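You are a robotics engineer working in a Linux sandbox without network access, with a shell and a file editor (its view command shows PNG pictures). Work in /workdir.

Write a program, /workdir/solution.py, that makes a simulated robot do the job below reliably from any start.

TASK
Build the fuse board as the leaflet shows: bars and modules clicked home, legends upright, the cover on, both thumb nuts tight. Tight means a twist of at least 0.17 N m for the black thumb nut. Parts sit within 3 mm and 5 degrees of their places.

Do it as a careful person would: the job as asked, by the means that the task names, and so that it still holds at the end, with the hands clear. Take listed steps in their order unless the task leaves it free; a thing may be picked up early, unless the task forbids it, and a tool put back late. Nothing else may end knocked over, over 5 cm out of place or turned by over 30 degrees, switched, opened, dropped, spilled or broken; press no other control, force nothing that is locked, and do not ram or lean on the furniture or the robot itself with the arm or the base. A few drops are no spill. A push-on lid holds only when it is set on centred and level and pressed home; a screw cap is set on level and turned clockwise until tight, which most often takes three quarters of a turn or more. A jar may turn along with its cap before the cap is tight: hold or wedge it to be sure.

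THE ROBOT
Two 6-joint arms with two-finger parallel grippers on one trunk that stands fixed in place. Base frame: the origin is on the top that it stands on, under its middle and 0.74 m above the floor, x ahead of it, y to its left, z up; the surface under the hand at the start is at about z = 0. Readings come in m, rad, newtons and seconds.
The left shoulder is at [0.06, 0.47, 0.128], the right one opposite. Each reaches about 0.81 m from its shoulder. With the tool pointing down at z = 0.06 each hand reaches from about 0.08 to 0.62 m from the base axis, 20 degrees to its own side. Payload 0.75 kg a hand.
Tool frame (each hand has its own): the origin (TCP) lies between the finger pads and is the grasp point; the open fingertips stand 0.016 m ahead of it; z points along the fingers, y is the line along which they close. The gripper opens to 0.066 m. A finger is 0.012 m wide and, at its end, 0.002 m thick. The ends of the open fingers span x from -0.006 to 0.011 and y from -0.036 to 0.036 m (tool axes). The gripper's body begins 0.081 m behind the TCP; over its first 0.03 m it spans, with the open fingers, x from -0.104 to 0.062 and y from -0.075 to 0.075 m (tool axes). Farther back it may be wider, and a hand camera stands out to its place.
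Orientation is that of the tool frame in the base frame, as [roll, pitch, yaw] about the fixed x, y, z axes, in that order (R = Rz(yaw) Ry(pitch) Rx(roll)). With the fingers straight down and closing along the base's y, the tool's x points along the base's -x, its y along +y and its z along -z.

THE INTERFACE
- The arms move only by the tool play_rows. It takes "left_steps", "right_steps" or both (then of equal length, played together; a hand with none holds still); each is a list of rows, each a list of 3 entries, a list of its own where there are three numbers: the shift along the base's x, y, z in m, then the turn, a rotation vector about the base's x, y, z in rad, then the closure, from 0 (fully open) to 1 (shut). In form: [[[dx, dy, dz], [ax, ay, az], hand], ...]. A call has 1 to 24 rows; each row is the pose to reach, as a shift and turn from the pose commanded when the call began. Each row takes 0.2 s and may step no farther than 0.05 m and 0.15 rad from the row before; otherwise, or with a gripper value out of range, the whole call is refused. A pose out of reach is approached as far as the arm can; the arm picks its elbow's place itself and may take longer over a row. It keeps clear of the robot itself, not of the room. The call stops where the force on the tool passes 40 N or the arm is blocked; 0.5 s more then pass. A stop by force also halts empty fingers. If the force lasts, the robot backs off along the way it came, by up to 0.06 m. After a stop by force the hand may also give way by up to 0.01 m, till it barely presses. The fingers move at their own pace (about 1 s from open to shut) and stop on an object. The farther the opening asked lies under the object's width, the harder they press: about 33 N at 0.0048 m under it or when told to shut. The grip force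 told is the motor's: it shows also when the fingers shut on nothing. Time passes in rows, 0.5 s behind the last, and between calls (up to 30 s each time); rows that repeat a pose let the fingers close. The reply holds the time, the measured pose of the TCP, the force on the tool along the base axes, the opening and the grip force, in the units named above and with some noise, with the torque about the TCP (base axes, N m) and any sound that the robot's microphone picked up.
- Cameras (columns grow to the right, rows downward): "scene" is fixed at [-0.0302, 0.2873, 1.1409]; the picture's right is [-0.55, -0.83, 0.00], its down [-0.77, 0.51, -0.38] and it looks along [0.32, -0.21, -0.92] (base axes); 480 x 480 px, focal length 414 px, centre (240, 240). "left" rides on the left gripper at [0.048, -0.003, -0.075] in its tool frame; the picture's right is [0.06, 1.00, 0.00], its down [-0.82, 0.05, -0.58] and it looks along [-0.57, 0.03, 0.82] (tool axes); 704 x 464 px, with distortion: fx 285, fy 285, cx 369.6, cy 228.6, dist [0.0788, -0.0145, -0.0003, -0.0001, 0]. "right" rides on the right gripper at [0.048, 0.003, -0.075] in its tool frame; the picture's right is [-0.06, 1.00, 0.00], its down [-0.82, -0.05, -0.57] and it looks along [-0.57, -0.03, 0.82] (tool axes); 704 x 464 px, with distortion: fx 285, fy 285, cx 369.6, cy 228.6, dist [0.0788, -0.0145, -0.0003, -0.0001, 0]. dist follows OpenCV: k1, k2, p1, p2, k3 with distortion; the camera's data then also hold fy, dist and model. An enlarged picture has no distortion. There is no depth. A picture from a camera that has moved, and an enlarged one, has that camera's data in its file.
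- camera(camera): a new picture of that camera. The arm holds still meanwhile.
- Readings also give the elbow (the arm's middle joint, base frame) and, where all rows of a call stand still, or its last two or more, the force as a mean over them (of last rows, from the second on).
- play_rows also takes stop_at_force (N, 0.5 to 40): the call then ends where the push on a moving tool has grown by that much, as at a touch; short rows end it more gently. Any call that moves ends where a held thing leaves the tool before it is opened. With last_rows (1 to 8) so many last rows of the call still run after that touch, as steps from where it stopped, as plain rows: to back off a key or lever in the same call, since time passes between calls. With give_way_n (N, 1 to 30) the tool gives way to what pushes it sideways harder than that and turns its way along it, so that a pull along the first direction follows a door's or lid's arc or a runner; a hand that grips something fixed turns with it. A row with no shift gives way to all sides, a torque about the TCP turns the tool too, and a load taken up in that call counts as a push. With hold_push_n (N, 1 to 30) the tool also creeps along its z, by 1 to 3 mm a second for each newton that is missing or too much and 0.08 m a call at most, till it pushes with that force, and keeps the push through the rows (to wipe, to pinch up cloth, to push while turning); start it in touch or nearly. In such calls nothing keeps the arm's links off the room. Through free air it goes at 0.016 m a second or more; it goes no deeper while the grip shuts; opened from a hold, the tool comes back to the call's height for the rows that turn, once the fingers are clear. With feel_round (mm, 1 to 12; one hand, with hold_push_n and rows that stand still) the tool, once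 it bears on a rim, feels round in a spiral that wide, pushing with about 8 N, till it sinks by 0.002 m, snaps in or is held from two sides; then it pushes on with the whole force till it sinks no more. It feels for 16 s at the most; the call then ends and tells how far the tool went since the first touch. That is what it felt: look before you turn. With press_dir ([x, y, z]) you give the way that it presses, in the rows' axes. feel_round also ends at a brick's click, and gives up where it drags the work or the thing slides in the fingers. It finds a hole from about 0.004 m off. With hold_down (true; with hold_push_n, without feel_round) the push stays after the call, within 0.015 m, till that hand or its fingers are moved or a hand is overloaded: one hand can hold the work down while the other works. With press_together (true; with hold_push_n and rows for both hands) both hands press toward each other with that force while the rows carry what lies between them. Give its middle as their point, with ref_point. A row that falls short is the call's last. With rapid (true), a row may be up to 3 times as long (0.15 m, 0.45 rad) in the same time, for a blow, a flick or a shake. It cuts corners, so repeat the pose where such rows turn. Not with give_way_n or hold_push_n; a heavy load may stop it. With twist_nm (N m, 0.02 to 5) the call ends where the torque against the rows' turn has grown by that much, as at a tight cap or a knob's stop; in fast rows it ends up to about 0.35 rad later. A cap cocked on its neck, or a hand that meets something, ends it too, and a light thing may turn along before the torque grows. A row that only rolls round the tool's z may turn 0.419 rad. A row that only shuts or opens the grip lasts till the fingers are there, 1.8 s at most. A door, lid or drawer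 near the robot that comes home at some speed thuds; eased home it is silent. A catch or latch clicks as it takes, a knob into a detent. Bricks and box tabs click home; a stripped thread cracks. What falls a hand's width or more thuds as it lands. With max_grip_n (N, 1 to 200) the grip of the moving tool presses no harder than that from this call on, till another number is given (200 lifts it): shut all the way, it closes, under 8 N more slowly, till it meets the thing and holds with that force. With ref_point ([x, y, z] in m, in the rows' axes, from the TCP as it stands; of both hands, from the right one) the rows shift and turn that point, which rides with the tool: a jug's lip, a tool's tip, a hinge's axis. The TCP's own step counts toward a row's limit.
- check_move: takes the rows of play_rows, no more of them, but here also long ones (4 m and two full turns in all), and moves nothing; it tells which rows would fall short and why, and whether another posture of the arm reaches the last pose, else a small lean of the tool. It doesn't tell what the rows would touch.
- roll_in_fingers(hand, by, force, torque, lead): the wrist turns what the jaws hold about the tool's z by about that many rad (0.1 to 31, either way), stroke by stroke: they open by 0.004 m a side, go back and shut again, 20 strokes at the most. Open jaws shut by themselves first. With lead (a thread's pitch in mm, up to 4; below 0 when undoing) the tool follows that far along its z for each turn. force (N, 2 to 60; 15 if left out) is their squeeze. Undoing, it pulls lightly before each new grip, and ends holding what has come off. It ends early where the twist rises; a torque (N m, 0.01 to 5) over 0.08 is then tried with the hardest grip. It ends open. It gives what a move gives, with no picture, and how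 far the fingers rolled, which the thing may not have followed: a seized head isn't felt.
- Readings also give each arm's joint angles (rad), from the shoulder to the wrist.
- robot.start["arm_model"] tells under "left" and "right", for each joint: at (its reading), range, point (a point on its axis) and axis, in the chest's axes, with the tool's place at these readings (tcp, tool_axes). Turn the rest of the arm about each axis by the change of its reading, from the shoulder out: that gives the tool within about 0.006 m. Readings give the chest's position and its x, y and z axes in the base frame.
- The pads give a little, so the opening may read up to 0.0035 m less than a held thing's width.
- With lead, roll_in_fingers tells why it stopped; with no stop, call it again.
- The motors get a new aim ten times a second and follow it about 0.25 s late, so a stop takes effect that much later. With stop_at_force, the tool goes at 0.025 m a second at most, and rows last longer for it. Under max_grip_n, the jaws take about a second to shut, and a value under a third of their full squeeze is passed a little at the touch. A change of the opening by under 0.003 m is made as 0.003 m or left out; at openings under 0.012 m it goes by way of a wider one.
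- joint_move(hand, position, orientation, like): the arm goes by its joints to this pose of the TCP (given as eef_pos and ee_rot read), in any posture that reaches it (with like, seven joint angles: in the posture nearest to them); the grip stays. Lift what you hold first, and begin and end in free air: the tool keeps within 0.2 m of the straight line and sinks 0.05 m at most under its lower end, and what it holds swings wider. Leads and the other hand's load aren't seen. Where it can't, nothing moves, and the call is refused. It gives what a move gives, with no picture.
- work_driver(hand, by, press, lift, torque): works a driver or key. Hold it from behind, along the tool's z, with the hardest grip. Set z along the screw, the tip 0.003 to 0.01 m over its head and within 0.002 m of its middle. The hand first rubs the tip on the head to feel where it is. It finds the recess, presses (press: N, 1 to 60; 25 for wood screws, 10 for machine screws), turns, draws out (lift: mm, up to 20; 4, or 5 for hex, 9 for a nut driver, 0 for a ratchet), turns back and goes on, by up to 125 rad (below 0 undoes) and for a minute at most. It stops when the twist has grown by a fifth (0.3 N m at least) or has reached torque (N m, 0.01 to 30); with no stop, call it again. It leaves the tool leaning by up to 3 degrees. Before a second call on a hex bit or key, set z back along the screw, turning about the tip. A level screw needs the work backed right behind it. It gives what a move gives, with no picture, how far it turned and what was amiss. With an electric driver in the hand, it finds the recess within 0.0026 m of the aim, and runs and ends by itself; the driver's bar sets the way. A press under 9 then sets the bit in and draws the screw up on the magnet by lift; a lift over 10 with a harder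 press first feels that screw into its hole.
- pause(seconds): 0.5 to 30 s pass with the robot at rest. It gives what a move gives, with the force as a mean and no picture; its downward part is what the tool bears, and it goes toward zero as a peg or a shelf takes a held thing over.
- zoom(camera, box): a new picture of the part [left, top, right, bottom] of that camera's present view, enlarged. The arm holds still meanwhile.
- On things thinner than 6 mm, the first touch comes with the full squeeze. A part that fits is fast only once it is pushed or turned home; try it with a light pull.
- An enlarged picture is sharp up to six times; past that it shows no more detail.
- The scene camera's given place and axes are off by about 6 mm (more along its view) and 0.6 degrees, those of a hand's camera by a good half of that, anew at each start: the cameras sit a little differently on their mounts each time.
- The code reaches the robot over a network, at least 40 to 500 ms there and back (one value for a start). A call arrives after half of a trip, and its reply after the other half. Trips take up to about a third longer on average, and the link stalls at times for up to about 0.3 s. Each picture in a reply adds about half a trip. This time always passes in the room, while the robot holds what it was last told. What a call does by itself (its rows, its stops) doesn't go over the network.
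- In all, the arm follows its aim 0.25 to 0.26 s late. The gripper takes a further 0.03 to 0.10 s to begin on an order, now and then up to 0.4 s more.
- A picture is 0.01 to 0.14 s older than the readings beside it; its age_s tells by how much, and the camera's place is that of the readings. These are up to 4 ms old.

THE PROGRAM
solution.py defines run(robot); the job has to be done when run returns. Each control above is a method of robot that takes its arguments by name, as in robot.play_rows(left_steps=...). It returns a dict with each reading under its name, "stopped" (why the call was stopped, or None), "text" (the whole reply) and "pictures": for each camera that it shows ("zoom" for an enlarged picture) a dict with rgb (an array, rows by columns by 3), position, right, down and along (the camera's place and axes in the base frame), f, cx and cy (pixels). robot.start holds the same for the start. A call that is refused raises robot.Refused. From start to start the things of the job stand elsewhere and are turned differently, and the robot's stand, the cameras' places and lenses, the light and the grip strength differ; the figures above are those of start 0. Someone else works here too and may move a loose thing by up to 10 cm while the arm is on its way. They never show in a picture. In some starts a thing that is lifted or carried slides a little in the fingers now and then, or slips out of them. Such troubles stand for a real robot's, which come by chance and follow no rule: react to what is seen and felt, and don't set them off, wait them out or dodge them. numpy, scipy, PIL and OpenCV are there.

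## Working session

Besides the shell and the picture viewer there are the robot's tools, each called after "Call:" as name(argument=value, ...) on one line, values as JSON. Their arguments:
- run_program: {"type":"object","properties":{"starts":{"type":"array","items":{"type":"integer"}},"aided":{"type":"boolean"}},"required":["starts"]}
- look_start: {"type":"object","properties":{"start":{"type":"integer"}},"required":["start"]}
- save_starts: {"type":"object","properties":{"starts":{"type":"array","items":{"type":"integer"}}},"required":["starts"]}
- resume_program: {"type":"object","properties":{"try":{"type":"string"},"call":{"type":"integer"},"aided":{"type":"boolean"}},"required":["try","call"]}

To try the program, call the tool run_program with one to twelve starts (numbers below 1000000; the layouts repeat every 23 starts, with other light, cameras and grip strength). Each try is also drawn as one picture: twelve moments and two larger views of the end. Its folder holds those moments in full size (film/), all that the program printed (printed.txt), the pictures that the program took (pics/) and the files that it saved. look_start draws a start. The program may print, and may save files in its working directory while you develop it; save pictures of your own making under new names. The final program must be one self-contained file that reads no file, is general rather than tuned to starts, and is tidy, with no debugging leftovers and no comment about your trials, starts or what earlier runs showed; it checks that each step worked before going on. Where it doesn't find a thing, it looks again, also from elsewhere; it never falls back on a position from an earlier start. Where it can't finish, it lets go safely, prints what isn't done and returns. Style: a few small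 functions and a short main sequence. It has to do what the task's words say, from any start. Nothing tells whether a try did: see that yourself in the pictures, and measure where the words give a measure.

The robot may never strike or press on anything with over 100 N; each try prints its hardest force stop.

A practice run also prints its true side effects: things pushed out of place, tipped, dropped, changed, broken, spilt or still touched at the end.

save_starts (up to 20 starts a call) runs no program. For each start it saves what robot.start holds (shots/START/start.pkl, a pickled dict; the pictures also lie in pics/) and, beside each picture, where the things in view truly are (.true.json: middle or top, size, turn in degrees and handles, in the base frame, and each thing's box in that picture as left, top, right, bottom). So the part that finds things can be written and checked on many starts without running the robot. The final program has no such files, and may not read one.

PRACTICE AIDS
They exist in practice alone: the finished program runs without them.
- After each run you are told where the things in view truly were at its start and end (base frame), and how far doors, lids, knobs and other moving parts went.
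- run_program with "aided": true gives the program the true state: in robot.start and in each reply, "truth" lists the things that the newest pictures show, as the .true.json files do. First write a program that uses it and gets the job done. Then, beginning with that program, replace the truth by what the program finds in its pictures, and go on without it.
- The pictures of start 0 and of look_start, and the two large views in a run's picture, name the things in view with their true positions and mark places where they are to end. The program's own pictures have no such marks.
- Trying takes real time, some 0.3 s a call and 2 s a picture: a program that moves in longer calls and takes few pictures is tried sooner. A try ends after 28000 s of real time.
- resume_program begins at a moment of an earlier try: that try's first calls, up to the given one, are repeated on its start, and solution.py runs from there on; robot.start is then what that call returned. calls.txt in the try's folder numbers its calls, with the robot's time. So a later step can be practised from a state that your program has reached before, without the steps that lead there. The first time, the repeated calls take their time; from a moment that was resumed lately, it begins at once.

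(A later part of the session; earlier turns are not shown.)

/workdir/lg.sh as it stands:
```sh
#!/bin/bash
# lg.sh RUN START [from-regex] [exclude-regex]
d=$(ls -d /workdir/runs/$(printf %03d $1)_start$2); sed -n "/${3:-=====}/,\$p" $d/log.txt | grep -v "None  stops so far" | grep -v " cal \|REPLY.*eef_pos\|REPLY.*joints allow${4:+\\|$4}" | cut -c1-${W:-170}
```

```bash
cd /workdir && cat src/j_work.py src/k_main.py x_main1.py x_dev.py
```

```text
# ---------------------------------------------------------------- handling

def reach(bench, arm, T):
    travel(bench, arm, arm.joints(T))


def approach(arm, T):
    arm.move(arm.line(T, .007))
    if apart(T, arm.tool())[0] > 2 * MM:
        arm.move(arm.line(T))
    LOG("at grasp", gap(T, arm.tool()) / U)


def close_on(pick, part):
    arm, grasp = pick.arm, pick.grasp
    approach(arm, part.T @ grasp.G)
    arm.open_to(0)
    LOG("width", arm.opening / MM, grasp.width / MM)
    if not -.005 < arm.opening - grasp.width < .003:
        let_go(arm, pick.opening)
        raise Setback(f"the fingers missed the {part.kind.name}")
    arm.held, arm.grip = part, grasp.G


def let_go(arm, opening, back=.03):
    """Opens the hand where it is and draws it back along the fingers."""
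    arm.relax()
    if arm.held:
        arm.held.T, arm.held = arm.tool() @ inv(arm.grip), None
    arm.open_to(opening)
    arm.withdraw(-back * arm.tool()[:3, 2])


def pick_up(planner, pick):
    bench, part, arm = planner.bench, planner.part, pick.arm
    LOG("pick", part.kind.name, arm.side, lean(part.T @ pick.grasp.G) / DEG, apply(pick.grasp.G, PAD) / MM, pick.grasp.G[:3, 2], pick.opening)
    park(bench, bench.other(arm))
    reach(bench, arm, hovers(part.T @ pick.grasp.G, pick.opening)[0])
    see_part(bench, arm, part)
    opening = planner.opening(arm, pick.grasp, part.T) or planner.opening(arm, pick.grasp, part.T, 1.5 * MM)
    if not opening:
        raise Setback(f"the hand has no room at the {part.kind.name}")
    arm.open_to(opening)
    arm.move(arm.line(hovers(part.T @ pick.grasp.G, opening)[1]))
    see_part(bench, arm, part)
    close_on(pick, part)
    arm.withdraw(.03 * Z)


def set_down(bench, arm, T):
    """Leaves the held part on the bench at pose T."""
    part, opening = arm.held, arm.opening + .014
    LOG("set down", T[:3, 3] / MM, lean(T @ arm.grip) / DEG)
    reach(bench, arm, shifted(T, .03 * Z) @ arm.grip)
    see_load(bench, arm)
    arm.move(arm.line(shifted(T, .005 * Z) @ arm.grip))
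    arm.follow(arm.line(shifted(T, -.003 * Z) @ arm.grip, .002))
    LOG("down", gap(T @ arm.grip, arm.tool()) / U)
    let_go(arm, opening)
    part.T = T


def hand_over(bench, give, take, T):
    """Passes the held part to the other hand at pose T."""
    part = give.arm.held
    LOG("hand over", T[:3, 3] / MM, apply(take.grasp.G, PAD) / MM, take.grasp.G[:3, 2])
    reach(bench, give.arm, T @ give.arm.grip)
    see_load(bench, give.arm)
    reach(bench, take.arm, part.T @ take.grasp.G @ pose(-.07 * Z))
    take.arm.open_to(take.opening)
    see_part(bench, take.arm, part)
    take.arm.move(take.arm.line(part.T @ take.grasp.G @ pose(-.03 * Z)))
    see_part(bench, take.arm, part)
    close_on(take, part)
    let_go(give.arm, give.opening, .07)
    park(bench, give.arm)


def shove(planner):
    """Pushes a part with the shut fingertips to where there is more room."""
    bench, part, plan = planner.bench, planner.part, planner.next_shove()
    if plan is None:
        lose(bench, part)
        raise Setback(f"the {part.kind.name} can be neither taken nor shoved")
    arm, T, way = plan
    LOG("shove", part.kind.name, arm.side, way / MM, lean(T) / DEG)
    park(bench, bench.other(arm))
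    reach(bench, arm, hovers(T, 0)[0])
    before = apply(part.T, part.kind.shape.middle)
    see_part(bench, arm, part)
    T = shifted(T, (apply(part.T, part.kind.shape.middle) - before) * [1, 1, 0])
    arm.open_to(0)
    arm.move(arm.line(hovers(T, 0)[1]) + [arm.joints(T)])
    arm.follow(arm.line(shifted(T, way + 3 * MM * normalised(way)), .004))
    let_go(arm, 0)
    part.T = shifted(part.T, way)
    lose(bench, part)


def move_aside(planner, suits):
    """Puts a part where it suits better, or else shoves it."""
    move = planner.by_the_bench(planner.part.T, planner.kind.rests, suits)
    if move is None:
        return shove(planner)
    pick_up(planner, move.pick)
    set_down(planner.bench, move.pick.arm, move.goal)


def fetch(bench, kind, seat):
    """Gets a part into a hand that can seat it, turning it on the bench or between the hands if need be.

    Gives the arm and the pose that the part is to take.
    """
    for _ in range(8):
        part = locate(bench, kind, seat)
        if kind.shape is GROMMET and abs(part.T[2, 2]) < .5 and not part.sure:
            part.sure = True
            see_aslant(bench, nearest_arm(bench, part.T[:3, 3]), part, part.T[:3, 2])
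        planner = Planner(bench, part, seat)
        if not planner.seat_is_free():
            other = min(bench.loose(part) or [part], key=lambda p: clearance([(p.kind.shape, p.T)], [(kind.shape, seat)], .3))
            move_aside(Planner(bench, other, other.T), lambda T: apart(T, seat)[0] > .1)
            continue
        move = planner.next_move()
        if move is None:
            shove(planner) if part.sure else lose(bench, part)
            continue
        pick_up(planner, move.pick)
        if move.handover:
            hand_over(bench, move.pick, *move.handover)
            return move.handover[0].arm, move.goal
        if move.seats:
            return move.pick.arm, move.goal
        set_down(bench, move.pick.arm, move.goal)
    raise Setback(f"the {kind.name} cannot be got into a grip that seats it")


def miss(arm, target):
    """How far the held part's corners are from the target at most, along and across it, and how high it is."""
    shape, T = arm.held.kind.shape, inv(target) @ arm.tool() @ inv(arm.grip)
    corners = block(*np.c_[shape.low, shape.high].ravel()[:4], 0, 0)
    return np.r_[abs(apply(T, corners) - corners)[:, :2].max(0), T[2, 3]]


def bring(bench, arm, target):
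    """Takes the held part to a little over its seat, measuring on the way how it lies in the hand."""
    part = arm.held
    reach(bench, arm, over(bench, part.kind, target, CRUISE - target[2, 3]) @ arm.grip)
    see_load(bench, arm)
    if not Planner(bench, part, target).clear_way(arm, Grasp(arm.grip, arm.opening + MM), target, 2.5 * MM):
        raise Setback(f"the {part.kind.name} lies badly in the hand")
    arm.move(arm.line(over(bench, part.kind, target, part.kind.entry + .012) @ arm.grip))
    see_load(bench, arm)


def rub(arm, T):
    """Slides the held part round and round pose T, ever wider, and rocks it about the vertical."""
    twist = .6 * MM / arm.held.kind.shape.radius
    arm.follow([arm.joints(moved(T, np.r_[r * MM * np.cos(4 * r), r * MM * np.sin(4 * r), 0, 0, 0, r * twist * np.sin(1.6 * r)]) @ arm.grip)
                for r in [*np.linspace(1, 5, 20), 0]])


def line_up(bench, arm, target, look_first):
    """Takes the held part to just over the mouth of its seat."""
    above = over(bench, arm.held.kind, target, arm.held.kind.entry + .004)
    arm.move(arm.line(above @ arm.grip))
    if look_first:
        see_load(bench, arm)
        arm.move(arm.line(above @ arm.grip))
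    LOG("above", gap(above @ arm.grip, arm.tool()) / U)


def release(arm, target):
    arm.held.T, arm.held = target, None
    let_go(arm, release_opening(arm.opening + .002))


def offset(part, target):
    """How far aside of its seat, and how high over it, the part lies."""
    off = apply(part.T, part.kind.shape.middle) - apply(target, part.kind.shape.middle)
    LOG("left", off / MM)
    return np.array([np.linalg.norm(off[:2]), off[2]])


def check_home(bench, arm, part, target):
    """Makes sure by sight that the part lies on its seat; in doubt it is looked at from the side too."""
    def home():
        return (offset(part, target) < [.004, .0025]).all() and apart(part.T, target)[1] < 5 * DEG

    view = see_part(bench, arm, part)
    if not home():
        see_aslant(bench, arm, part, X, view)
    if not home():
        raise Setback(f"the {part.kind.name} is not home")
    part.T, part.seated = target, True


def click_in(bench, arm, target):
    """Lowers the held part till it stands well on its seat, and pushes it ever harder till it is heard to click."""
    part, home = arm.held, over(bench, arm.held.kind, target, 0)
    arm.clicked, hardest, pushed = False, [37, 40, 44, 48], False
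    for attempt in range(16):
        line_up(bench, arm, target, pushed or attempt % 4 == 3)
        arm.follow(arm.line(shifted(home, -.002 * Z) @ arm.grip, .0025))
        LOG("peck", miss(arm, home) / MM, gap(home, arm.tool() @ inv(arm.grip)) / U, arm.force)
        along, across, high = miss(arm, home)
        pushed = high < .002 or max(along, across) < part.kind.play
        for newtons in (16, 24, 31, hardest.pop(0)) if pushed else ():
            if not arm.clicked:
                arm.push(home @ arm.grip, newtons)
                LOG("pushed", newtons, gap(target, arm.tool() @ inv(arm.grip)) / U, arm.clicked)
        if not pushed:
            arm.relax()
        if arm.clicked:
            part.seated = True
            return release(arm, target)
        if not hardest:
            break
    raise Setback(f"the {part.kind.name} does not click home")


def slip_in(bench, arm, target, depth):
    """Lowers the held part by this much into the mouth of its seat, feeling about while it comes down on the rim."""
    kind = arm.held.kind
    mouth, below = (shifted(target, (kind.entry - down) * Z) for down in (0, max(depth, .007)))
    for attempt in range(8):
        line_up(bench, arm, target, attempt > 0)
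        arm.follow(arm.line(below @ arm.grip, .0025))
        LOG("peck", miss(arm, mouth) / MM, gap(mouth, arm.tool() @ inv(arm.grip)) / U, arm.force)
        if miss(arm, mouth)[2] > -.6 * depth:
            rub(arm, shifted(mouth, -.007 * Z))
            arm.follow(arm.line(below @ arm.grip, .0025))
            LOG("rubbed", miss(arm, mouth) / MM, arm.force)
        if miss(arm, mouth)[2] < .2 * MM * attempt - .6 * depth:
            return
    raise Setback(f"the {kind.name} does not go into its seat")


def slide_home(bench, arm, target):
    """Slides the held part down till it lies on its seat, and checks that by sight."""
    part = arm.held
    slip_in(bench, arm, target, .012)
    arm.follow(arm.line(target @ arm.grip, .003))
    for newtons in (10, 20):
        arm.push(target @ arm.grip, newtons)
        LOG("pushed", newtons, gap(target, arm.tool() @ inv(arm.grip)) / U)
        if miss(arm, target)[2] < 1.5 * MM:
            break
    release(arm, target)
    check_home(bench, arm, part, target)


def set_on_stud(bench, arm, target):
    slip_in(bench, arm, target, .0045)
    release(arm, shifted(target, .005 * Z))


def tighten(bench, nut, seat):
    """Turns a nut on its stud clockwise till it is tight and seen to lie on the cover."""
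    arm, tight = nearest_arm(bench, seat[:3, 3]), False
    grips = [pose(.02 * Z, rot(Z * yaw * DEG) @ rot(X * np.pi)) for yaw in range(0, 360, 30)]
    grip = min(grips, key=lambda grip: strain(arm, shifted(grip, seat[:3, 3])))
    for _ in range(8):
        reach(bench, arm, shifted(grip, nut.T[:3, 3] + .03 * Z))
        arm.open_to(.04)
        see_part(bench, arm, nut)
        aside, high = offset(nut, seat)
        if aside > .007:
            raise Setback("the thumb nut is not on its stud")
        if tight and high < .0025:
            nut.T, nut.seated = seat, True
            return
        approach(arm, shifted(grip, nut.T[:3, 3]))
        arm.closure = .4
        tight = "twist" in str(arm.call("roll_in_fingers", hand=arm.side, by=31, force=20, torque=.3, lead=1.0)["stopped"])
        LOG("rolled", (arm.tool()[:3, 3] - seat[:3, 3]) / MM, lean(arm.tool()) / DEG, arm.opening)
        let_go(arm, .04)
    raise Setback("the thumb nut does not get tight")


def mount(bench, kind, seat):
    """Gets a part of this kind home in this seat."""
    def parts_there():
        return [part for part in bench.parts if part.kind is kind and (abs(part.T - seat)[:3, 3] < [.005, .005, .009]).all()]

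    if not any(part.seated or kind is NUT_KIND for part in parts_there()):
        arm, target = fetch(bench, kind, seat)
        bring(bench, arm, target)
        (click_in if kind.play else set_on_stud if kind is NUT_KIND else slide_home)(bench, arm, target)
    if kind is NUT_KIND:
        tighten(bench, parts_there()[0], seat)


def free_hand(bench, arm):
    """Puts down what the hand holds, or notes where it fell."""
    arm.relax()
    part = arm.held
    if part and arm.opening < .002:
        part.T, arm.held = arm.tool() @ inv(arm.grip), None
        lose(bench, part)
        arm.open_to(.03)
    elif part and bench.other(arm).held is part:
        let_go(arm, arm.opening + .01, .07)
    elif part:
        arm.withdraw(max(0, CRUISE - lowest(load(arm, arm.tool()))) * Z)
        park(bench, bench.other(arm))
        shape = part.kind.shape
        for R in UPRIGHT + sorted(ON_X + ON_Y + UPSIDE_DOWN, key=lambda R: abs(R[2]) @ (shape.high - shape.low)):
            for T in Planner(bench, part, part.T).resting_places(arm, Grasp(arm.grip, arm.opening), [R]):
                return set_down(bench, arm, T)
        raise Setback(f"no place to put the {part.kind.name} down")


def persist(bench, job, *arguments, tries=10):
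    """Does a job; after a setback it frees the hands and starts anew, with ever more whim in the choice of grasps."""
    for attempt in range(tries):
        bench.whim = .25 * max(0, attempt - 1)
        try:
            for arm in bench.arms if attempt else ():
                free_hand(bench, arm)
            return job(bench, *arguments)
        except Setback as setback:
            LOG("SETBACK", setback)
            if attempt == tries - 1:
                raise


def stage_nuts(bench):
    """Moves the nuts that the finished board would keep the hands from."""
    board, nuts = copy.copy(bench), sorted((part for part in bench.loose() if part.kind is NUT_KIND), key=lambda part: -part.T[1, 3])
    board.parts = [Part(kind, bench.box @ seat) for kind in KINDS[:-1] for seat in kind.seats] + nuts
    for nut, seat in zip(nuts, NUT_KIND.seats):
        later = Planner(board, nut, bench.box @ seat)
        if not later.directly(nut.T):
            move_aside(Planner(bench, nut, later.seat), later.directly)


def clear_hands(bench):
    for arm in bench.arms:
        free_hand(bench, arm)
        park(bench, arm)


def run(robot):
    bench, steps = Bench(robot), [(kind, seat) for kind in KINDS for seat in kind.seats]
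    try:
        persist(bench, find_box, tries=3)
        persist(bench, survey)
        while steps:
            kind, seat = steps[0]
            if kind.name == "red main switch":
                with suppress(Setback):
                    persist(bench, stage_nuts, tries=4)
            persist(bench, mount, kind, bench.box @ seat)
            steps.pop(0)
    except Setback as trouble:
        print(f"Stopped because {trouble}. Not done: {', '.join(kind.name for kind, _ in steps)}.")
    try:
        persist(bench, clear_hands, tries=3)
    except Setback as trouble:
        print(f"The hands are not clear: {trouble}.")
def save_state(bench, step):
    arms = [{k: v if k != "eye" else dict(f=v.f, centre=v.centre, free=np.zeros(v.free.shape, bool), T=v.T) for k, v in a.__dict__.items() if k not in ("robot", "reply", "held")} for a in bench.arms]
    pickle.dump(dict(box=bench.box, parts=[(p.kind.name, p.T, p.seated) for p in bench.parts], arms=arms, step=step, t=DEV["t"]), open("st%02d.pkl" % step, "wb"))
STEPS = [(kind, seat) for kind in KINDS for seat in kind.seats]
def restore(robot):
    import glob
    for f in sorted(glob.glob("/workdir/runs/*/st[0-9][0-9].pkl"))[::-1]:
        d = pickle.load(open(f, "rb"))
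        if abs(d["t"] - robot.start["t"]) < 15 and all(abs(np.delete(robot.start[a["side"] + "_joint angles"], 2) * a["signs"] - a["q"]).max() < .01 for a in d["arms"]):
            bench = Bench.__new__(Bench); bench.rng = np.random.default_rng(1); bench.box, bench.lost_at, bench.arms, bench.parts, bench.whim = d["box"], None, [], [], 0
            for a in d["arms"]:
                arm = Arm.__new__(Arm); arm.__dict__.update(a); arm.robot, arm.held, arm.synced = robot, None, False; arm.read(robot.start); bench.arms.append(arm)
                arm.eye = View.__new__(View); arm.eye.__dict__.update(a["eye"])
            for n, T, s in d["parts"]:
                bench.parts.append(Part([k for k in KINDS if k.name == n][0], T)); bench.parts[-1].seated = s
            LOG("restored", f)
            return bench, d["step"]
def run(robot):
    done = ""
    try:
        if robot.start["t"] > 1:
            bench, step0 = restore(robot); DEV['bench'] = bench
        else:
            bench, step0 = Bench(robot), 0; DEV['bench'] = bench
            find_box(bench)
            LOG("box", bench.box[:3, 3] / MM, turn_of(bench.box) / DEG)
            survey(bench)
            pickle.dump(dict(box=bench.box, parts=[(p.kind.name, p.T) for p in bench.parts], arms=[(a.error, a.mount, a.q) for a in bench.arms]), open("state.pkl", "wb"))
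        for step, (kind, seat) in enumerate(STEPS):
            if step < step0 or step not in TODO: continue
            save_state(bench, step)
            LOG("=====", step, kind.name, round(time.time() - DEV["t0"]))
            try:
                if step == 7: persist(bench, stage_nuts, tries=4)
                persist(bench, mount, kind, bench.box @ seat, tries=TRIES)
                done += "+"
            except Setback as s:
                done += "-"; LOG("FAILED", s)
                persist(bench, clear_hands, tries=2)
                for p in bench.loose():
                    if p.kind is kind and apart(p.T, bench.box @ seat)[0] < .01: p.seated = True
        for arm in bench.arms: park(bench, arm)
    except Exception:
        LOG(traceback.format_exc()); print(traceback.format_exc().strip().split('\n')[-1][:100])
    pickle.dump(MOVES, open('moves.pkl', 'wb'))
    print(done, round(time.time() - DEV["t0"]))
TODO, TRIES = range(0, 20), 7


import os, time, pickle, traceback
U = np.repeat([MM, DEG], 3)
DEV = dict(n=0, t0=time.time(), t=0, calls=0, log=open("log.txt", "w", buffering=1))
def _f(a):
    if isinstance(a, np.ndarray): return "[" + " ".join(_f(x) for x in a.ravel()) + "]"
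    if isinstance(a, (float, np.floating)): return ("%.2f" if abs(a) < 1 else "%.1f") % a
    return str(a)
def LOG(*a): DEV["log"].write("%5.0f c%d %s\n" % (DEV["t"], DEV["calls"], " ".join(_f(x) for x in a)))
def FOUND(name, T, share, gain, right):
    if name.startswith("=>"): LOG(name, T[:3, 3] / MM, T[2, :3], share, gain * 1e6, right)
def CALL(arm, control, arguments):
    r = arm.reply; DEV["t"] = r["t"]; DEV["calls"] += 1
    rest = " | ".join(l for l in r["text"].split("\n") if not l.startswith(("left_", "right_", "chest", "t:", "left joints", "right joints", "heard", "stops so far", "stopped in")) and l.strip())
    if r["stopped"] or r.get("heard") or rest: LOG("REPLY", control, r["stopped"], r.get("heard", ""), rest[:260])
def _draw(v, things, others):
    a = np.ascontiguousarray(np.clip(255 * (v.rgb / 255.) ** .7, 0, 255).astype(np.uint8))
    P, uv, n, L, *_ = outline(v, things, others, 9999); t = np.c_[n[:, 1], -n[:, 0]] * np.minimum(L, 30)[:, None] * .2
    for p, q in zip(uv - t, uv + t): cv2.line(a, tuple(np.int32(p * 16)), tuple(np.int32(q * 16)), (255, 0, 255), 1, cv2.LINE_AA, 4)
    return a
def SHOW(tag, views, things, *rest):
    others = []
    if isinstance(things, Bench): th = things.things(); things, others = th[:-3], th[-3:]
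    else: others, rest = rest[0], rest[1:]
    for v in views if isinstance(views, list) else [views]:
        DEV["n"] += 1; a = _draw(v, things, others)
        cv2.putText(a, "%d %s" % (DEV["n"], tag), (5, 20), 0, .6, (255, 255, 0), 2)
        cv2.imwrite("s%03d.jpg" % DEV["n"], a[..., ::-1])
        names = {id(s): k for k, s in SHAPES.items()}
        pickle.dump(dict(tag=tag, png=cv2.imencode(".png", v.rgb)[1], f=v.f, centre=v.centre, T=v.T, free=np.packbits(v.free), shape=v.free.shape,
                         things=[(names.get(id(s)), T) for s, T in things], others=[(names.get(id(s)), T) for s, T in others]), open("s%03d.pkl" % DEV["n"], "wb"))
    LOG("#%d" % DEV["n"], tag, *rest)
SHAPES = dict(box=BOX, mat=MAT, table=TABLE, leaflet=LEAFLET, **{k.name: k.shape for k in KINDS})
MOVES = []
_play, _learn = Arm.play, Arm.learn
def play(self, aims, **options):
    d = dict(side=self.side, q0=self.q.copy(), aim0=self.aim.copy(), aims=np.array(aims), held=self.held and self.held.kind.name, way=self.way.copy(), t0=self.reply["t"])
    out = _play(self, aims, **options)
    d.update(q=self.q.copy(), t=self.reply["t"], force=self.force.copy(), c=DEV["calls"], bias=self.bias.copy()); MOVES.append(d)
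    return out
def learn(self, T, doubt):
    MOVES.append(dict(side=self.side, seen=inv(DEV["bench"].box) @ T, doubt=doubt, q=self.q.copy(), aim=self.aim.copy(), way=self.way.copy(), c=DEV["calls"], held=self.held and self.held.kind.name))
    _learn(self, T, doubt)
Arm.play, Arm.learn = play, learn
```

```bash
cd /workdir && tail -12 runs/021_start34/log.txt | cut -c1-200; cat runs/021_start34/printed.txt | tail; tail -5 runs/021_start34/calls.txt | cut -c1-200; free -g; nproc; cat sheet.py; grep -n "^def " dev5.py tools.py
```

```text
   56 c14 cal right 0.56 [0.55 -0.97 0.47 -0.06 0.07 -0.06]
   56 c14 #6 align
   56 c14 box [299.7 37.3 9.0] [0.00 0.00 -89.4]
   62 c16 cal right 0.54 [0.15 -0.66 0.40 -0.18 -0.09 0.01]
   64 c17 cal right 0.56 [0.17 -0.01 0.57 0.13 -0.08 -0.00]
   67 c18 cal right 0.58 [0.61 -0.31 1.2 -0.11 0.00 -0.05]
   77 c22 cal left 0.52 [-0.35 0.62 -0.55 0.09 -0.19 0.00]
   80 c23 cal left 0.50 [0.00 0.27 -0.51 0.01 0.04 0.12]
   82 c24 cal left 0.52 [-0.10 -0.12 -0.18 -0.07 0.16 0.01]
   85 c25 cal left 0.49 [-0.63 0.11 0.90 -0.11 -0.15 0.07]
   88 c26 cal left 0.53 [-0.36 0.40 0.48 0.12 0.09 0.02]
   90 c27 => cover [287.4 422.3 9.5] [0.00 -0.00 1.00] 0.58 30328.3 0.98
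43 85.4 s zoom
44 87.8 s play_rows
45 88.1 s zoom
46 90.1 s play_rows
47 90.4 s zoom
               total        used        free      shared  buff/cache   available
Mem:               3           0           2           0           0           3
Swap:              0           0           0
2
from tools import *
import sys
# sheet.py RUN cols scale ST:n,n-m ...
run,cols,scale=int(sys.argv[1]),int(sys.argv[2]),float(sys.argv[3]); out=[]
for a in sys.argv[4:]:
    st,ks=a.split(':'); d=sorted(glob.glob(f'/workdir/runs/{"%03d"%run if run else "*"}_start{st}'))[-1]
    for k in ks.split(','):
        k=list(map(int,k.split('-')))
        for n in range(k[0],k[-1]+1): out.append(im(d+'/s%03d.jpg'%n))
grid(out,cols,'/workdir/v/a.png',scale)
dev5.py:7:def LOG(*a): pass
dev5.py:12:def rundir(run,st): return sorted(glob.glob(f'/workdir/runs/{"%03d"%run if run else "*"}_start{st}'))[-1]
dev5.py:13:def bench_of(parts,box=None):
dev5.py:18:def shot(run,st,n):
dev5.py:23:def draw(v,things,others=[],scale=1,g=.7,crop=None,col=(255,0,255),a=None):
dev5.py:30:def closeup(v,shape,T,others=[],size=300,over=True,g=.6,pad=1.15):
dev5.py:37:def plot(x,y,w=260,h=200,yr=None,title=''):
dev5.py:44:def layout(st):
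dev5.py:51:def topview(things,s=500,xr=(.08,.6),yr=(-.48,.6)):
dev5.py:58:def full_layout(st):
tools.py:3:def start(n): return pickle.load(open(f'/workdir/shots/{n}/start.pkl','rb'))
tools.py:4:def grid(ims, cols, path, scale=1):
tools.py:14:def im(p): return np.array(Image.open(p).convert('RGB'))
tools.py:15:def rd(n): return sorted(glob.glob(f'/workdir/runs/{n:03d}_*'))[0]
tools.py:16:def pics(n): return sorted(glob.glob(rd(n)+'/pics/*.png'))
tools.py:18:def load(n):
tools.py:28:def gam(a,g=.6): return np.clip(255*(a/255.)**g,0,255).astype(np.uint8)
tools.py:29:def lab(a,t):
```

```bash
cd /workdir && W=170 ./lg.sh 21 39 "===== 17" "above\|force\|width\|at grasp" | head -60
```

```text
 1110 c516 ===== 17 cover 2692
 1110 c516 pick cover left 0.00 [0.00 0.00 42.5] [0.00 0.00 -1.0] 0.07
 1118 c518 #157 part cover 0.47 0.89 [-6.5 24.5 -3.0 0.79 0.28 -0.18]
 1122 c520 #158 part cover 0.28 0.00 [6.5 -65.0 45.4 174.1 44.7 0.09]
 1122 c520 #159 part cover 0.28 0.00 [6.5 -65.2 45.4 174.1 44.7 0.11]
 1122 c520 SETBACK the cover is not where it was
 1136 c525 => cover [296.8 466.3 6.9] [0.01 -0.00 1.00] 0.53 17384.9 0.77
 1136 c525 #162 search
 1136 c525 pick cover left 0.00 [0.00 0.00 42.5] [0.00 0.00 -1.0] 0.07
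 1144 c526 #163 part cover 0.24 0.08 [-7.2 11.0 44.1 -171.6 -46.5 2.0]
 1144 c526 #164 part cover 0.29 0.07 [-1.1 17.6 41.0 -173.1 -43.8 -0.77]
 1144 c526 SETBACK the cover is not where it was
 1158 c531 => cover [297.2 467.0 6.6] [0.01 -0.01 1.00] 0.50 14970.2 0.73
 1158 c531 #167 search
 1158 c531 pick cover left 0.00 [0.00 0.00 42.5] [0.00 0.00 -1.0] 0.07
 1164 c532 #168 part cover 0.24 0.02 [-7.8 11.4 43.9 -171.6 -46.8 2.0]
 1164 c532 #169 part cover 0.26 0.02 [-4.9 35.7 26.7 -173.6 -45.6 0.56]
 1164 c532 SETBACK the cover is not where it was
 1176 c537 #172 search
 1214 c551 => cover [298.6 465.4 9.1] [-0.00 0.01 1.00] 0.53 8062.1 0.62
 1214 c551 #184 search
 1214 c551 pick cover left 0.00 [15.0 0.00 42.5] [0.00 0.00 -1.0] 0.07
 1223 c552 #185 part cover 0.47 0.91 [-8.7 25.1 -2.0 0.46 0.35 -0.35]
 1228 c554 #186 part cover 0.29 0.00 [7.2 -64.5 45.2 174.2 44.4 0.26]
 1228 c554 #187 part cover 0.29 0.00 [7.2 -64.4 45.3 174.1 44.3 0.27]
 1228 c554 SETBACK the cover is not where it was
 1241 c559 => cover [295.8 464.6 6.3] [0.01 0.01 1.00] 0.41 7586.6 0.60
 1241 c559 #190 search
 1241 c559 pick cover left 0.00 [0.00 0.00 42.5] [0.00 0.00 -1.0] 0.07
 1254 c561 #191 part cover 0.51 0.55 [2.9 1.3 1.3 -0.21 0.13 0.22]
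 1254 c561 #192 part cover 0.52 0.55 [2.9 1.5 1.3 -0.35 0.25 0.09]
 1258 c563 #193 part cover 0.36 0.01 [-11.3 30.5 38.6 -174.0 -46.1 -0.01]
 1258 c563 #194 part cover 0.35 0.01 [5.1 18.1 24.4 173.3 44.4 -0.99]
 1258 c563 SETBACK the cover is not where it was
 1270 c568 => cover [298.8 465.8 8.1] [-0.00 0.00 1.00] 0.49 13411.4 0.71
 1270 c568 #197 search
 1270 c568 pick cover left 0.00 [0.00 0.00 42.5] [0.00 0.00 -1.0] 0.07
 1281 c570 #198 part cover 0.25 0.01 [-8.0 10.1 43.4 -171.5 -46.7 2.0]
 1281 c570 #199 part cover 0.24 0.01 [-8.0 10.3 43.3 -171.6 -46.6 2.0]
 1281 c570 SETBACK the cover is not where it was
 1296 c575 #202 search
 1332 c589 => cover [299.3 465.2 8.8] [-0.00 -0.00 1.00] 0.51 13220.5 0.73
 1332 c589 #214 search
 1332 c589 pick cover left 0.00 [15.0 0.00 42.5] [0.00 0.00 -1.0] 0.07
 1341 c590 #215 part cover 0.26 0.02 [-8.5 11.7 42.6 -171.4 -46.9 2.5]
 1341 c590 #216 part cover 0.26 0.02 [-8.4 11.2 42.7 -171.1 -46.9 2.6]
 1341 c590 SETBACK the cover is not where it was
 1341 c590 FAILED the cover is not where it was
 1350 c593 ===== 18 thumb nut 3026
 1357 c596 => cover [298.1 466.0 8.6] [0.03 -0.00 1.00] 0.38 5950.5 0.54
 1357 c596 #219 search
 1357 c596 pick thumb nut left 0.00 [2.0 -3.5 10.0] [0.00 -0.00 -1.0] 0.04
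 1365 c597 #220 part thumb nut 0.57 0.87 [0.54 -1.9 -2.6 -0.16 -0.43 -1.1]
 1369 c599 #221 part thumb nut 0.54 0.87 [0.16 -1.0 0.23 -0.42 -0.68 -1.0]
 1379 c604 #222 load thumb nut 0.64 [-0.38 0.13 -0.43 0.14 -0.34 -0.40]
 1380 c605 #223 load thumb nut 0.66 [0.02 0.00 0.02 -0.00 0.13 -0.41]
 1383 c607 peck [0.38 0.91 -1.9] [0.38 -0.89 -1.9 -0.55 -0.20 0.07] [-2.2 3.1 17.8]
 1390 c610 rubbed [0.69 0.63 -3.0] [-0.10 1.8 16.9]
 1397 c615 #224 part thumb nut 0.57 0.91 [0.51 -0.24 0.57 -0.12 0.10 -1.5]
 1397 c615 left [0.53 -0.22 5.6]
```

```bash
cd /workdir && export OMP_NUM_THREADS=1 && python sheet.py 21 3 0.7 39:157,158,162,163,191,193 && sed -n 1,70p dev5.py
```

```text
from tools import *
import time,sys,os
for f in sorted(glob.glob('/workdir/src/[a-y]_*.py')): exec(compile(open(f).read(),f,'exec'))
np.set_printoptions(linewidth=200,suppress=True,precision=2)
U=np.repeat([MM,DEG],3); KN={k.name:k for k in KINDS}
SHAPES = dict(box=BOX, mat=MAT, table=TABLE, leaflet=LEAFLET, **{k.name: k.shape for k in KINDS})
def LOG(*a): pass
FOUND=SHOW=CALL=LOG
class Fake:
    class Refused(Exception): pass
    def __init__(s): s.start=start(0)
def rundir(run,st): return sorted(glob.glob(f'/workdir/runs/{"%03d"%run if run else "*"}_start{st}'))[-1]
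def bench_of(parts,box=None):
    b=Bench(Fake()); b.box=pose([.305,.045,.009],rot(-Z*np.pi/2)) if box is None else box
    b.parts=[Part(KN[n],levelled(KN[n].shape,T)) for n,T in parts]
    for a in b.arms: a.q=a.solve(pose([.28, .92 * a.shoulder[1, 3], .3], rot(Y * np.pi)))
    return b
def shot(run,st,n):
    d=pickle.load(open(rundir(run,st)+'/s%03d.pkl'%n,'rb'))
    v=View(dict(rgb=cv2.imdecode(d['png'],1),f=d['f'],cx=d['centre'][0]+.5,cy=d['centre'][1]+.5,position=d['T'][:3,3],right=d['T'][:3,0],down=d['T'][:3,1],along=d['T'][:3,2]))
    v.free=np.unpackbits(d['free'])[:np.prod(d['shape'])].reshape(d['shape'])
    return v,[(SHAPES[n],T) for n,T in d['things'] if n],[(SHAPES[n],T) for n,T in d['others'] if n]
def draw(v,things,others=[],scale=1,g=.7,crop=None,col=(255,0,255),a=None):
    if a is None: a=cv2.resize(gam(v.rgb,g),None,fx=scale,fy=scale,interpolation=cv2.INTER_CUBIC)
    if things:
        P,uv,n,L,c,*_=outline(v,things,others,9999); t=np.c_[n[:,1],-n[:,0]]*np.minimum(L,30)[:,None]*.25
        for p,q in zip(uv-t,uv+t): cv2.line(a,tuple(np.int32(((p+.5)*scale-.5)*16)),tuple(np.int32(((q+.5)*scale-.5)*16)),col,1,cv2.LINE_AA,4)
    if crop is not None: a=a[max(0,int(crop[1]*scale)):int(crop[3]*scale),max(0,int(crop[0]*scale)):int(crop[2]*scale)]
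    return np.ascontiguousarray(a)
def closeup(v,shape,T,others=[],size=300,over=True,g=.6,pad=1.15):
    c=v.project(apply(T,shape.middle)); r=pad*shape.radius*v.f/np.linalg.norm(v.T[:3,3]-apply(T,shape.middle)); s=size/2/r
    A=np.array([[s,0,size/2-s*c[0]],[0,s,size/2-s*c[1]]]); a=cv2.warpAffine(gam(v.rgb,g),A,(size,size),flags=cv2.INTER_CUBIC)
    if over:
        P,uv,n,L,*_=outline(v,[(shape,T)],others,9999); t=np.c_[n[:,1],-n[:,0]]*np.minimum(L,30)[:,None]*.2
        for p,q in zip(uv-t,uv+t): cv2.line(a,tuple(np.int32((p*s+A[:,2])*16)),tuple(np.int32((q*s+A[:,2])*16)),(255,0,255),1,cv2.LINE_AA,4)
    return a
def plot(x,y,w=260,h=200,yr=None,title=''):
    a=np.full((h,w,3),255,np.uint8); x=np.array(x,float); y=np.array(y,float).reshape(len(x),-1)
    y0,y1=yr or (y.min()-1e-6,y.max()+1e-6); fx=lambda x:(x-x.min())/(np.ptp(x)+1e-9)*(w-10)+5; fy=lambda y:h-5-(y-y0)/(y1-y0)*(h-10)
    for g in np.arange(np.ceil(y0/5)*5,y1,5): cv2.line(a,(0,int(fy(g))),(w,int(fy(g))),(120,120,120) if g==0 else (220,220,220),1)
    for k,c in zip(range(y.shape[1]),[(0,0,200),(200,0,0),(0,150,0),(200,120,0)]):
        P=np.c_[fx(x),fy(y[:,k])]; cv2.polylines(a,[np.int32(P*16)],False,c,1,cv2.LINE_AA,4)
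    cv2.putText(a,title,(3,12),0,.4,(0,0,0),1); cv2.rectangle(a,(0,0),(w-1,h-1),(0,0,0)); return a
def layout(st):
    fs=sorted(glob.glob(f'/workdir/runs/*_start{st}/state.pkl'))
    if fs and int(fs[-1].split('/')[-2][:3])>=12:
        d=pickle.load(open(fs[-1],'rb')); b=bench_of(d['parts'],d['box'])
        for a,(e,m,q) in zip(b.arms,d['arms']): a.error,a.mount=e,m
        return b
    return bench_of(pickle.load(open(f'/workdir/v/found{st}.pkl','rb')))
def topview(things,s=500,xr=(.08,.6),yr=(-.48,.6)):
    xy=np.mgrid[xr[1]:xr[0]:-1/s,yr[1]:yr[0]:-1/s].transpose(1,2,0); eye=np.array([.35,0,60])
    rays=np.c_[xy.reshape(-1,2),np.zeros(xy[...,0].size)]-eye; rays/=np.linalg.norm(rays,axis=1,keepdims=True)
    far,paint,_=cast(eye,rays,things); rgb=np.exp(TINTS@np.linalg.inv(TO_TINT))[paint]*215
    h=(eye[2]+far*rays[:,2]).clip(0,1).reshape(xy.shape[:2]); e=np.hypot(*np.gradient(h))>.0008
    a=rgb.reshape(*xy.shape[:2],3).clip(0,255); a[e]*=.6
    return a.astype(np.uint8)
def full_layout(st):
    b=layout(st); b.parts=[p for p in b.parts if not (p.kind.name=='grey blank' and p.T[1,3]>0)]
    B=b.box
    for n,T in (('green earth bar',pose([.48,-.021,.009],rot(-Z*np.pi/2))),('blue neutral bar',pose([.48,.105,.009],rot(-Z*np.pi/2)))):
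        if not any(p.kind.name==n for p in b.parts): b.parts.append(Part(KN[n],T))
    for p in b.parts:
        p.T=shifted(p.T,-Z*clearance([(p.kind.shape,p.T)],b.floors()))
    return b
```

View /workdir/v/a.png

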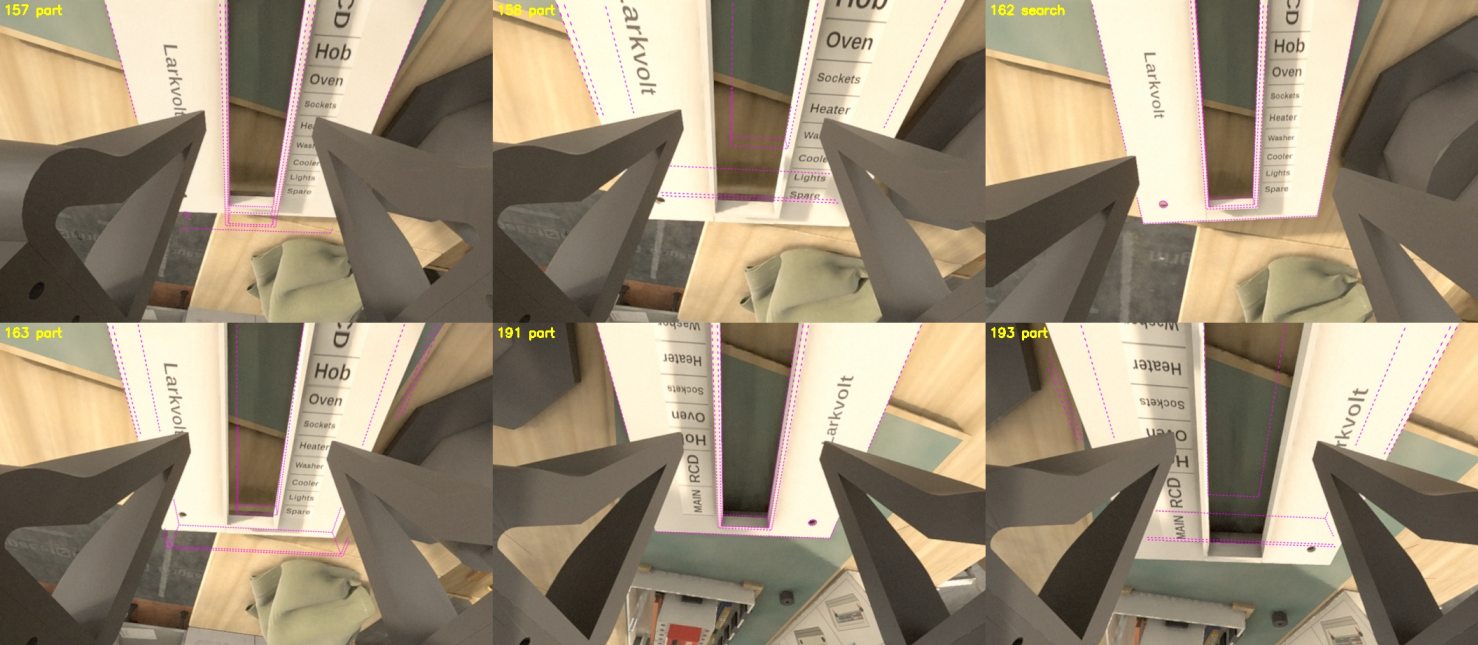

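```bash
cd /workdir && ls -la --time-style=full-iso runs/021_start34 | head -20; for s in 30 31 32 33 34 35 36 37 38 39 40 41; do echo $s $(stat -c %y runs/021_start$s/solution.py runs/021_start$s/log.txt runs/021_start$s/printed.txt | cut -c12-19) $(head -1 runs/021_start$s/printed.txt); done; ls runs/021_start34/pics | tail -4; cat /sys/fs/cgroup/memory.max /sys/fs/cgroup/memory.events 2>/dev/null; dmesg 2>/dev/null | tail -5
```

```text
total 4460
drwxr-xr-x  4 agent agent    4096 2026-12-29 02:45:19.246090645 +0000 .
drwxr-xr-x 66 agent agent    4096 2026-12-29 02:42:44.370084984 +0000 ..
-rw-r--r--  1 agent agent     828 1970-01-01 00:00:00.000000000 +0000 calls.txt
drwxr-xr-x  2 agent agent    4096 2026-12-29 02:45:18.582090621 +0000 film
-rw-r--r--  1 agent agent 1227564 1970-01-01 00:00:00.000000000 +0000 film.png
-rw-r--r--  1 agent agent    1766 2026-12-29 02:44:53.774089714 +0000 log.txt
drwxr-xr-x  2 agent agent    4096 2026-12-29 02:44:30.897260659 +0000 pics
-rw-r--r--  1 agent agent       0 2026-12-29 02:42:25.682084301 +0000 printed.txt
-rw-r--r--  1 agent agent   88779 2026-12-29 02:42:55.001426045 +0000 s001.jpg
-rw-r--r--  1 agent agent  461374 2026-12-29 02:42:55.039306873 +0000 s001.pkl
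-rw-r--r--  1 agent agent   87251 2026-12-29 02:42:59.586241752 +0000 s002.jpg
-rw-r--r--  1 agent agent  436269 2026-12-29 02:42:59.649138698 +0000 s002.pkl
-rw-r--r--  1 agent agent   89348 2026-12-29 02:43:06.854437299 +0000 s003.jpg
-rw-r--r--  1 agent agent  415086 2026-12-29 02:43:06.934085809 +0000 s003.pkl
-rw-r--r--  1 agent agent   95933 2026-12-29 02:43:45.841245285 +0000 s004.jpg
-rw-r--r--  1 agent agent  462464 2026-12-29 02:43:45.867860713 +0000 s004.pkl
-rw-r--r--  1 agent agent   92278 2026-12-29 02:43:49.088245561 +0000 s005.jpg
-rw-r--r--  1 agent agent  438137 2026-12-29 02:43:49.115220030 +0000 s005.pkl
-rw-r--r--  1 agent agent   97676 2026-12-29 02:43:55.134285361 +0000 s006.jpg
30 02:42:13 03:46:43 03:46:47 ++++++++++++++++++++ 3873
31 02:42:13 04:23:06 04:23:10 --+-++++++++++++++++ 6055
32 02:42:14 04:37:04 04:37:09 +++--++++++++++++-++ 6894
33 02:42:41 05:26:28 05:26:32 ++++++++++-+++++++++ 9827
34 02:42:25 02:44:53 02:42:25
35 02:42:40 04:51:00 04:51:05 +++++++++++++++++-++ 7702
36 02:42:26 03:46:09 03:46:13 ++++++++++++++++++++ 3825
37 02:42:44 03:58:00 03:58:05 ++++++++++++++++++++ 4519
38 02:42:27 03:45:18 03:45:22 ++++++++++++++++++++ 3772
39 02:42:42 03:50:49 03:50:52 +++++++++++++++++-++ 4087
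40 02:42:13 03:40:58 03:41:01 ++++++++++++++++++++ 3526
41 02:42:27 03:46:56 03:47:00 ++++++++++++++++++++ 3870
057_zoom.json
057_zoom.png
059_zoom.json
059_zoom.png
```

```bash
cd /workdir && W=150 ./lg.sh 21 31 "c27 =>" "above\|force\|at grasp\|search$" | head -120
```

```text
   75 c27 => cover [311.2 364.5 8.9] [0.00 -0.00 1.00] 0.49 17371.0 0.77
   75 c27 => red main switch [192.0 -220.7 27.9] [0.98 0.13 -0.12] 0.45 2839.2 0.87
   75 c27 => purple breaker [246.8 -270.1 8.7] [0.00 0.01 1.00] 0.58 1155.7 0.74
   75 c27 => busbar [481.9 -380.7 5.6] [-0.02 -0.01 1.00] 0.49 1859.5 0.82
   75 c27 => green breaker [371.8 -270.5 10.4] [0.00 0.00 1.00] 0.54 874.0 0.72
   75 c27 => yellow breaker [246.5 -367.7 8.2] [-0.01 -0.00 1.00] 0.46 1194.0 0.80
   75 c27 => blue breaker [372.0 -319.7 9.9] [0.01 0.01 1.00] 0.56 732.9 0.73
   75 c27 => green earth bar [460.6 -84.3 17.2] [-0.01 1.00 -0.00] 0.43 870.8 0.72
   75 c27 => blue neutral bar [433.0 68.5 15.6] [-0.01 1.00 0.01] 0.45 792.0 0.71
   75 c27 => purple breaker [373.5 -416.9 8.1] [-0.00 0.02 1.00] 0.46 626.2 0.64
   75 c27 => blue breaker [246.6 -417.8 2.3] [-0.01 -0.02 1.00] 0.50 735.8 0.73
   75 c27 => white trip switch [418.4 -184.4 27.6] [1.00 -0.01 -0.00] 0.57 3207.4 0.91
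   75 c27 => grey blank [246.7 -318.8 8.8] [-0.00 0.00 1.00] 0.60 1567.1 0.93
   75 c27 => black breaker [373.5 -367.5 8.1] [-0.01 0.02 1.00] 0.52 597.3 0.67
   75 c27 => grommet [515.0 473.4 5.5] [0.04 1.00 -0.02] 0.59 294.3 0.70
   75 c27 => thumb nut [433.9 154.8 8.8] [-0.02 -0.04 1.00] 0.45 223.2 0.81
   75 c27 => grommet [504.8 237.4 10.5] [-0.02 0.02 1.00] 0.56 146.4 0.61
   75 c27 => grommet [449.0 242.5 10.8] [0.01 -0.02 1.00] 0.37 310.0 0.84
   75 c27 => thumb nut [477.2 -155.2 9.7] [0.01 -0.00 1.00] 0.38 169.1 0.71
   75 c27 => grommet [436.4 590.7 1.8] [0.11 -0.26 0.96] 0.23 218.1 0.81
   75 c27 ===== 0 grommet 247
   75 c27 pick grommet left 16.3 [0.00 0.00 15.0] [0.00 0.00 -1.0] 0.03
  105 c28 #19 part grommet 0.32 0.00 [-0.28 9.3 -1.2 1.4 -1.8 6.1]
  105 c28 #20 part grommet 0.32 0.00 [-1.6 9.6 0.04 1.5 0.06 5.7]
  105 c28 SETBACK the grommet is not where it was
  115 c33 => grommet [333.0 588.7 -0.29] [0.01 1.00 0.01] 0.20 228.3 0.86
  115 c33 pick grommet left 40.0 [0.00 4.5 12.5] [0.00 -0.77 -0.64] 0.05
  124 c35 #24 part grommet 0.19 0.00 [-1.7 1.7 -0.51 -1.2 -1.0 0.84]
  124 c35 #25 part grommet 0.16 0.00 [-4.6 2.2 -0.89 5.1 7.8 -3.4]
  124 c35 SETBACK the grommet is not where it was
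  133 c40 => grommet [324.0 614.1 -0.09] [-0.01 0.98 0.17] 0.18 126.1 0.76
  133 c40 pick grommet left 10.0 [0.00 4.5 12.5] [0.00 -1.0 0.00] 0.05
  139 c41 #29 part grommet 0.27 0.26 [-1.6 -1.7 -0.42 -0.41 3.5 0.31]
  139 c41 #30 part grommet 0.35 0.67 [-0.74 0.04 1.8 11.3 -4.9 0.35]
  143 c43 #31 part grommet 0.30 0.73 [-0.59 -2.4 1.5 2.5 2.4 -0.31]
  143 c43 #32 part grommet 0.36 0.86 [-0.50 -0.65 -1.2 7.1 -2.6 -1.1]
  148 c48 pick grommet left 22.4 [0.00 2.5 12.5] [0.00 -0.87 0.50] 0.05
  152 c49 #33 part grommet 0.24 0.00 [-2.6 0.13 0.19 0.06 6.8 2.0]
  152 c49 #34 part grommet 0.21 0.00 [-2.4 -8.3 -1.9 -12.3 5.3 1.3]
  152 c49 SETBACK the grommet is not where it was
  160 c54 => grommet [436.4 588.3 -4.9] [0.01 1.00 -0.07] 0.19 123.9 0.74
  160 c54 SETBACK the grommet can be neither taken nor shoved
  199 c59 => grommet [599.8 587.5 1.3] [-0.03 0.97 0.23] 0.24 120.2 0.62
  199 c59 pick grommet left 43.3 [0.00 4.5 12.5] [0.00 -0.87 0.50] 0.05
  210 c61 #41 part grommet 0.26 0.57 [0.36 -0.78 -0.70 4.9 1.0 0.01]
  210 c61 #42 part grommet 0.25 0.58 [0.22 -0.80 -0.57 5.1 2.7 0.46]
  210 c61 SETBACK the hand has no room at the grommet
  212 c63 pick grommet left 38.2 [0.00 0.00 12.5] [0.00 -0.94 0.34] 0.05
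  215 c64 #43 part grommet 0.20 0.78 [-0.56 1.4 -0.11 -0.47 0.38 -0.12]
  215 c64 #44 part grommet 0.21 0.75 [-0.47 2.2 -3.4 -0.19 -1.0 -0.46]
  219 c66 #45 part grommet 0.21 0.84 [0.92 0.75 0.81 -0.93 -1.4 -0.09]
  219 c66 #46 part grommet 0.21 0.78 [-3.4 2.4 -4.1 6.0 1.1 0.22]
  222 c68 width 0.00 34.0
  226 c71 SETBACK the fingers missed the grommet
  226 c71 FAILED the fingers missed the grommet
  232 c74 ===== 1 grommet 449
  232 c74 pick grommet left 16.9 [0.00 4.5 12.5] [0.00 -1.0 0.00] 0.05
  239 c75 #47 part grommet 0.18 0.00 [0.57 3.3 0.95 -3.4 -0.76 0.27]
  239 c75 #48 part grommet 0.18 0.00 [0.66 3.3 1.1 -3.3 -1.3 0.29]
  239 c75 SETBACK the grommet is not where it was
  246 c80 => grommet [603.2 592.7 0.99] [0.02 -0.21 0.98] 0.23 46.6 0.60
  246 c80 pick grommet left 16.2 [0.00 0.00 15.0] [0.17 0.00 -0.98] 0.03
  255 c82 #52 part grommet 0.29 0.00 [-0.65 6.6 -1.2 2.5 0.35 0.08]
  255 c82 #53 part grommet 0.29 0.00 [1.6 7.0 1.2 2.5 -1.5 0.41]
  255 c82 SETBACK the grommet is not where it was
  265 c87 => grommet [474.5 589.6 -5.0] [-0.01 0.96 0.27] 0.25 219.4 0.89
  265 c87 pick grommet left 34.2 [0.00 4.5 12.5] [0.00 -0.64 -0.77] 0.05
  277 c89 #57 part grommet 0.12 0.00 [-1.5 0.24 0.89 -2.2 -2.0 0.20]
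  277 c89 #58 part grommet 0.19 0.00 [11.3 -2.9 -1.7 1.0 0.98 -1.9]
  277 c89 SETBACK the grommet is not where it was
  287 c94 => grommet [669.3 587.9 6.8] [-0.01 1.00 -0.06] 0.30 49.8 0.56
  287 c94 shove grommet left [6.9 -39.4 0.00] 17.2
  297 c95 #62 part grommet 0.14 0.00 [-0.37 3.1 -0.84 -0.92 -2.1 0.72]
  297 c95 #63 part grommet 0.18 0.00 [0.40 9.6 -3.4 -0.28 -2.4 0.66]
  297 c95 SETBACK the grommet is not where it was
  308 c100 => grommet [432.4 603.5 5.3] [0.21 0.98 0.06] 0.23 144.2 0.75
  308 c100 pick grommet left 17.7 [0.00 4.5 12.5] [0.00 -0.98 0.17] 0.05
  318 c102 #67 part grommet 0.14 0.84 [-0.09 3.1 -0.55 -0.84 -1.2 2.4]
  318 c102 #68 part grommet 0.29 0.83 [1.8 2.5 0.13 -7.3 0.35 2.2]
  322 c104 #69 part grommet 0.15 0.00 [0.75 1.6 -1.3 -7.0 -1.9 -0.09]
  322 c104 #70 part grommet 0.14 0.00 [1.7 1.6 -0.48 -7.0 1.5 -0.06]
  322 c104 SETBACK the grommet is not where it was
  332 c109 => grommet [627.3 588.3 -5.4] [-0.01 0.99 0.17] 0.29 123.0 0.73
  332 c109 SETBACK the grommet can be neither taken nor shoved
  344 c114 => grommet [380.6 610.3 11.9] [-0.17 0.96 -0.24] 0.31 99.2 0.65
  344 c114 pick grommet left 11.1 [0.00 2.5 12.5] [0.00 -0.94 0.34] 0.05
  358 c116 #77 part grommet 0.22 0.90 [-0.47 3.7 -0.74 -1.1 0.44 -1.8]
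  358 c116 #78 part grommet 0.22 0.91 [-1.5 4.2 -4.9 -0.86 -0.16 -1.9]
  361 c118 #79 part grommet 0.23 0.88 [-1.2 -1.8 1.8 1.2 -1.2 0.12]
  361 c118 #80 part grommet 0.23 0.88 [-1.3 -2.2 2.4 -2.3 -0.15 0.89]
  364 c120 width 0.00 34.0
  368 c123 SETBACK the fingers missed the grommet
  368 c123 FAILED the fingers missed the grommet
  374 c126 ===== 2 grommet 649
  374 c126 pick grommet left 9.8 [0.00 4.5 12.5] [0.00 -0.98 0.17] 0.05
  380 c127 #81 part grommet 0.22 0.94 [0.18 -1.1 -0.68 0.41 0.44 0.69]
  380 c127 #82 part grommet 0.22 0.93 [0.19 -1.0 -1.5 -0.54 -0.18 0.67]
  384 c129 #83 part grommet 0.27 0.83 [1.0 -1.6 0.74 6.3 2.1 0.83]
  384 c129 #84 part grommet 0.29 0.89 [-5.1 -2.9 4.0 6.2 0.17 0.23]
  387 c131 width 0.00 34.0
  391 c134 SETBACK the fingers missed the grommet
  392 c136 pick grommet left 11.1 [0.00 4.5 12.5] [0.00 -0.94 0.34] 0.05
  397 c137 #85 part grommet 0.13 0.95 [0.31 3.1 0.20 -1.3 -0.63 -1.8]
  397 c137 #86 part grommet 0.12 0.95 [-0.02 3.5 -1.7 -2.1 2.0 -1.1]
  397 c137 SETBACK the grommet is not where it was
  405 c142 => grommet [495.9 593.3 -0.88] [0.04 0.27 0.96] 0.20 89.9 0.71
  405 c142 pick grommet left 31.7 [0.00 0.00 15.0] [-0.50 0.00 -0.87] 0.03
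  412 c143 #90 part grommet 0.19 0.00 [0.37 6.5 -1.5 3.6 0.12 -0.16]
  412 c143 #91 part grommet 0.21 0.00 [4.3 6.7 -0.71 3.7 -5.7 1.3]
  412 c143 SETBACK the grommet is not where it was
  423 c148 => grommet [486.9 163.5 11.0] [0.19 0.00 0.98] 0.45 64.8 0.64
  431 c149 #95 part grommet 0.62 0.81 [-10.0 -21.3 0.09 -0.26 -0.96 -179.6]
  431 c149 SETBACK the grommet lies otherwise than it seemed
  433 c151 pick grommet left 40.0 [0.00 4.5 17.0] [0.00 -0.77 -0.64] 0.05
  448 c154 #96 part grommet 0.66 0.82 [2.0 -1.2 -0.31 -0.48 -0.06 0.13]
  451 c156 #97 part grommet 0.65 0.84 [-0.30 -0.22 0.17 -0.46 -0.16 -0.08]
  455 c159 width 31.9 34.0
  457 c160 set down [464.0 300.0 9.0] 50.0
  465 c162 #98 load grommet 0.61 [-0.03 -0.05 5.3 -0.19 7.4 -0.10]
  468 c164 down [-1.4 0.18 0.44 -0.43 0.60 -0.06]
```

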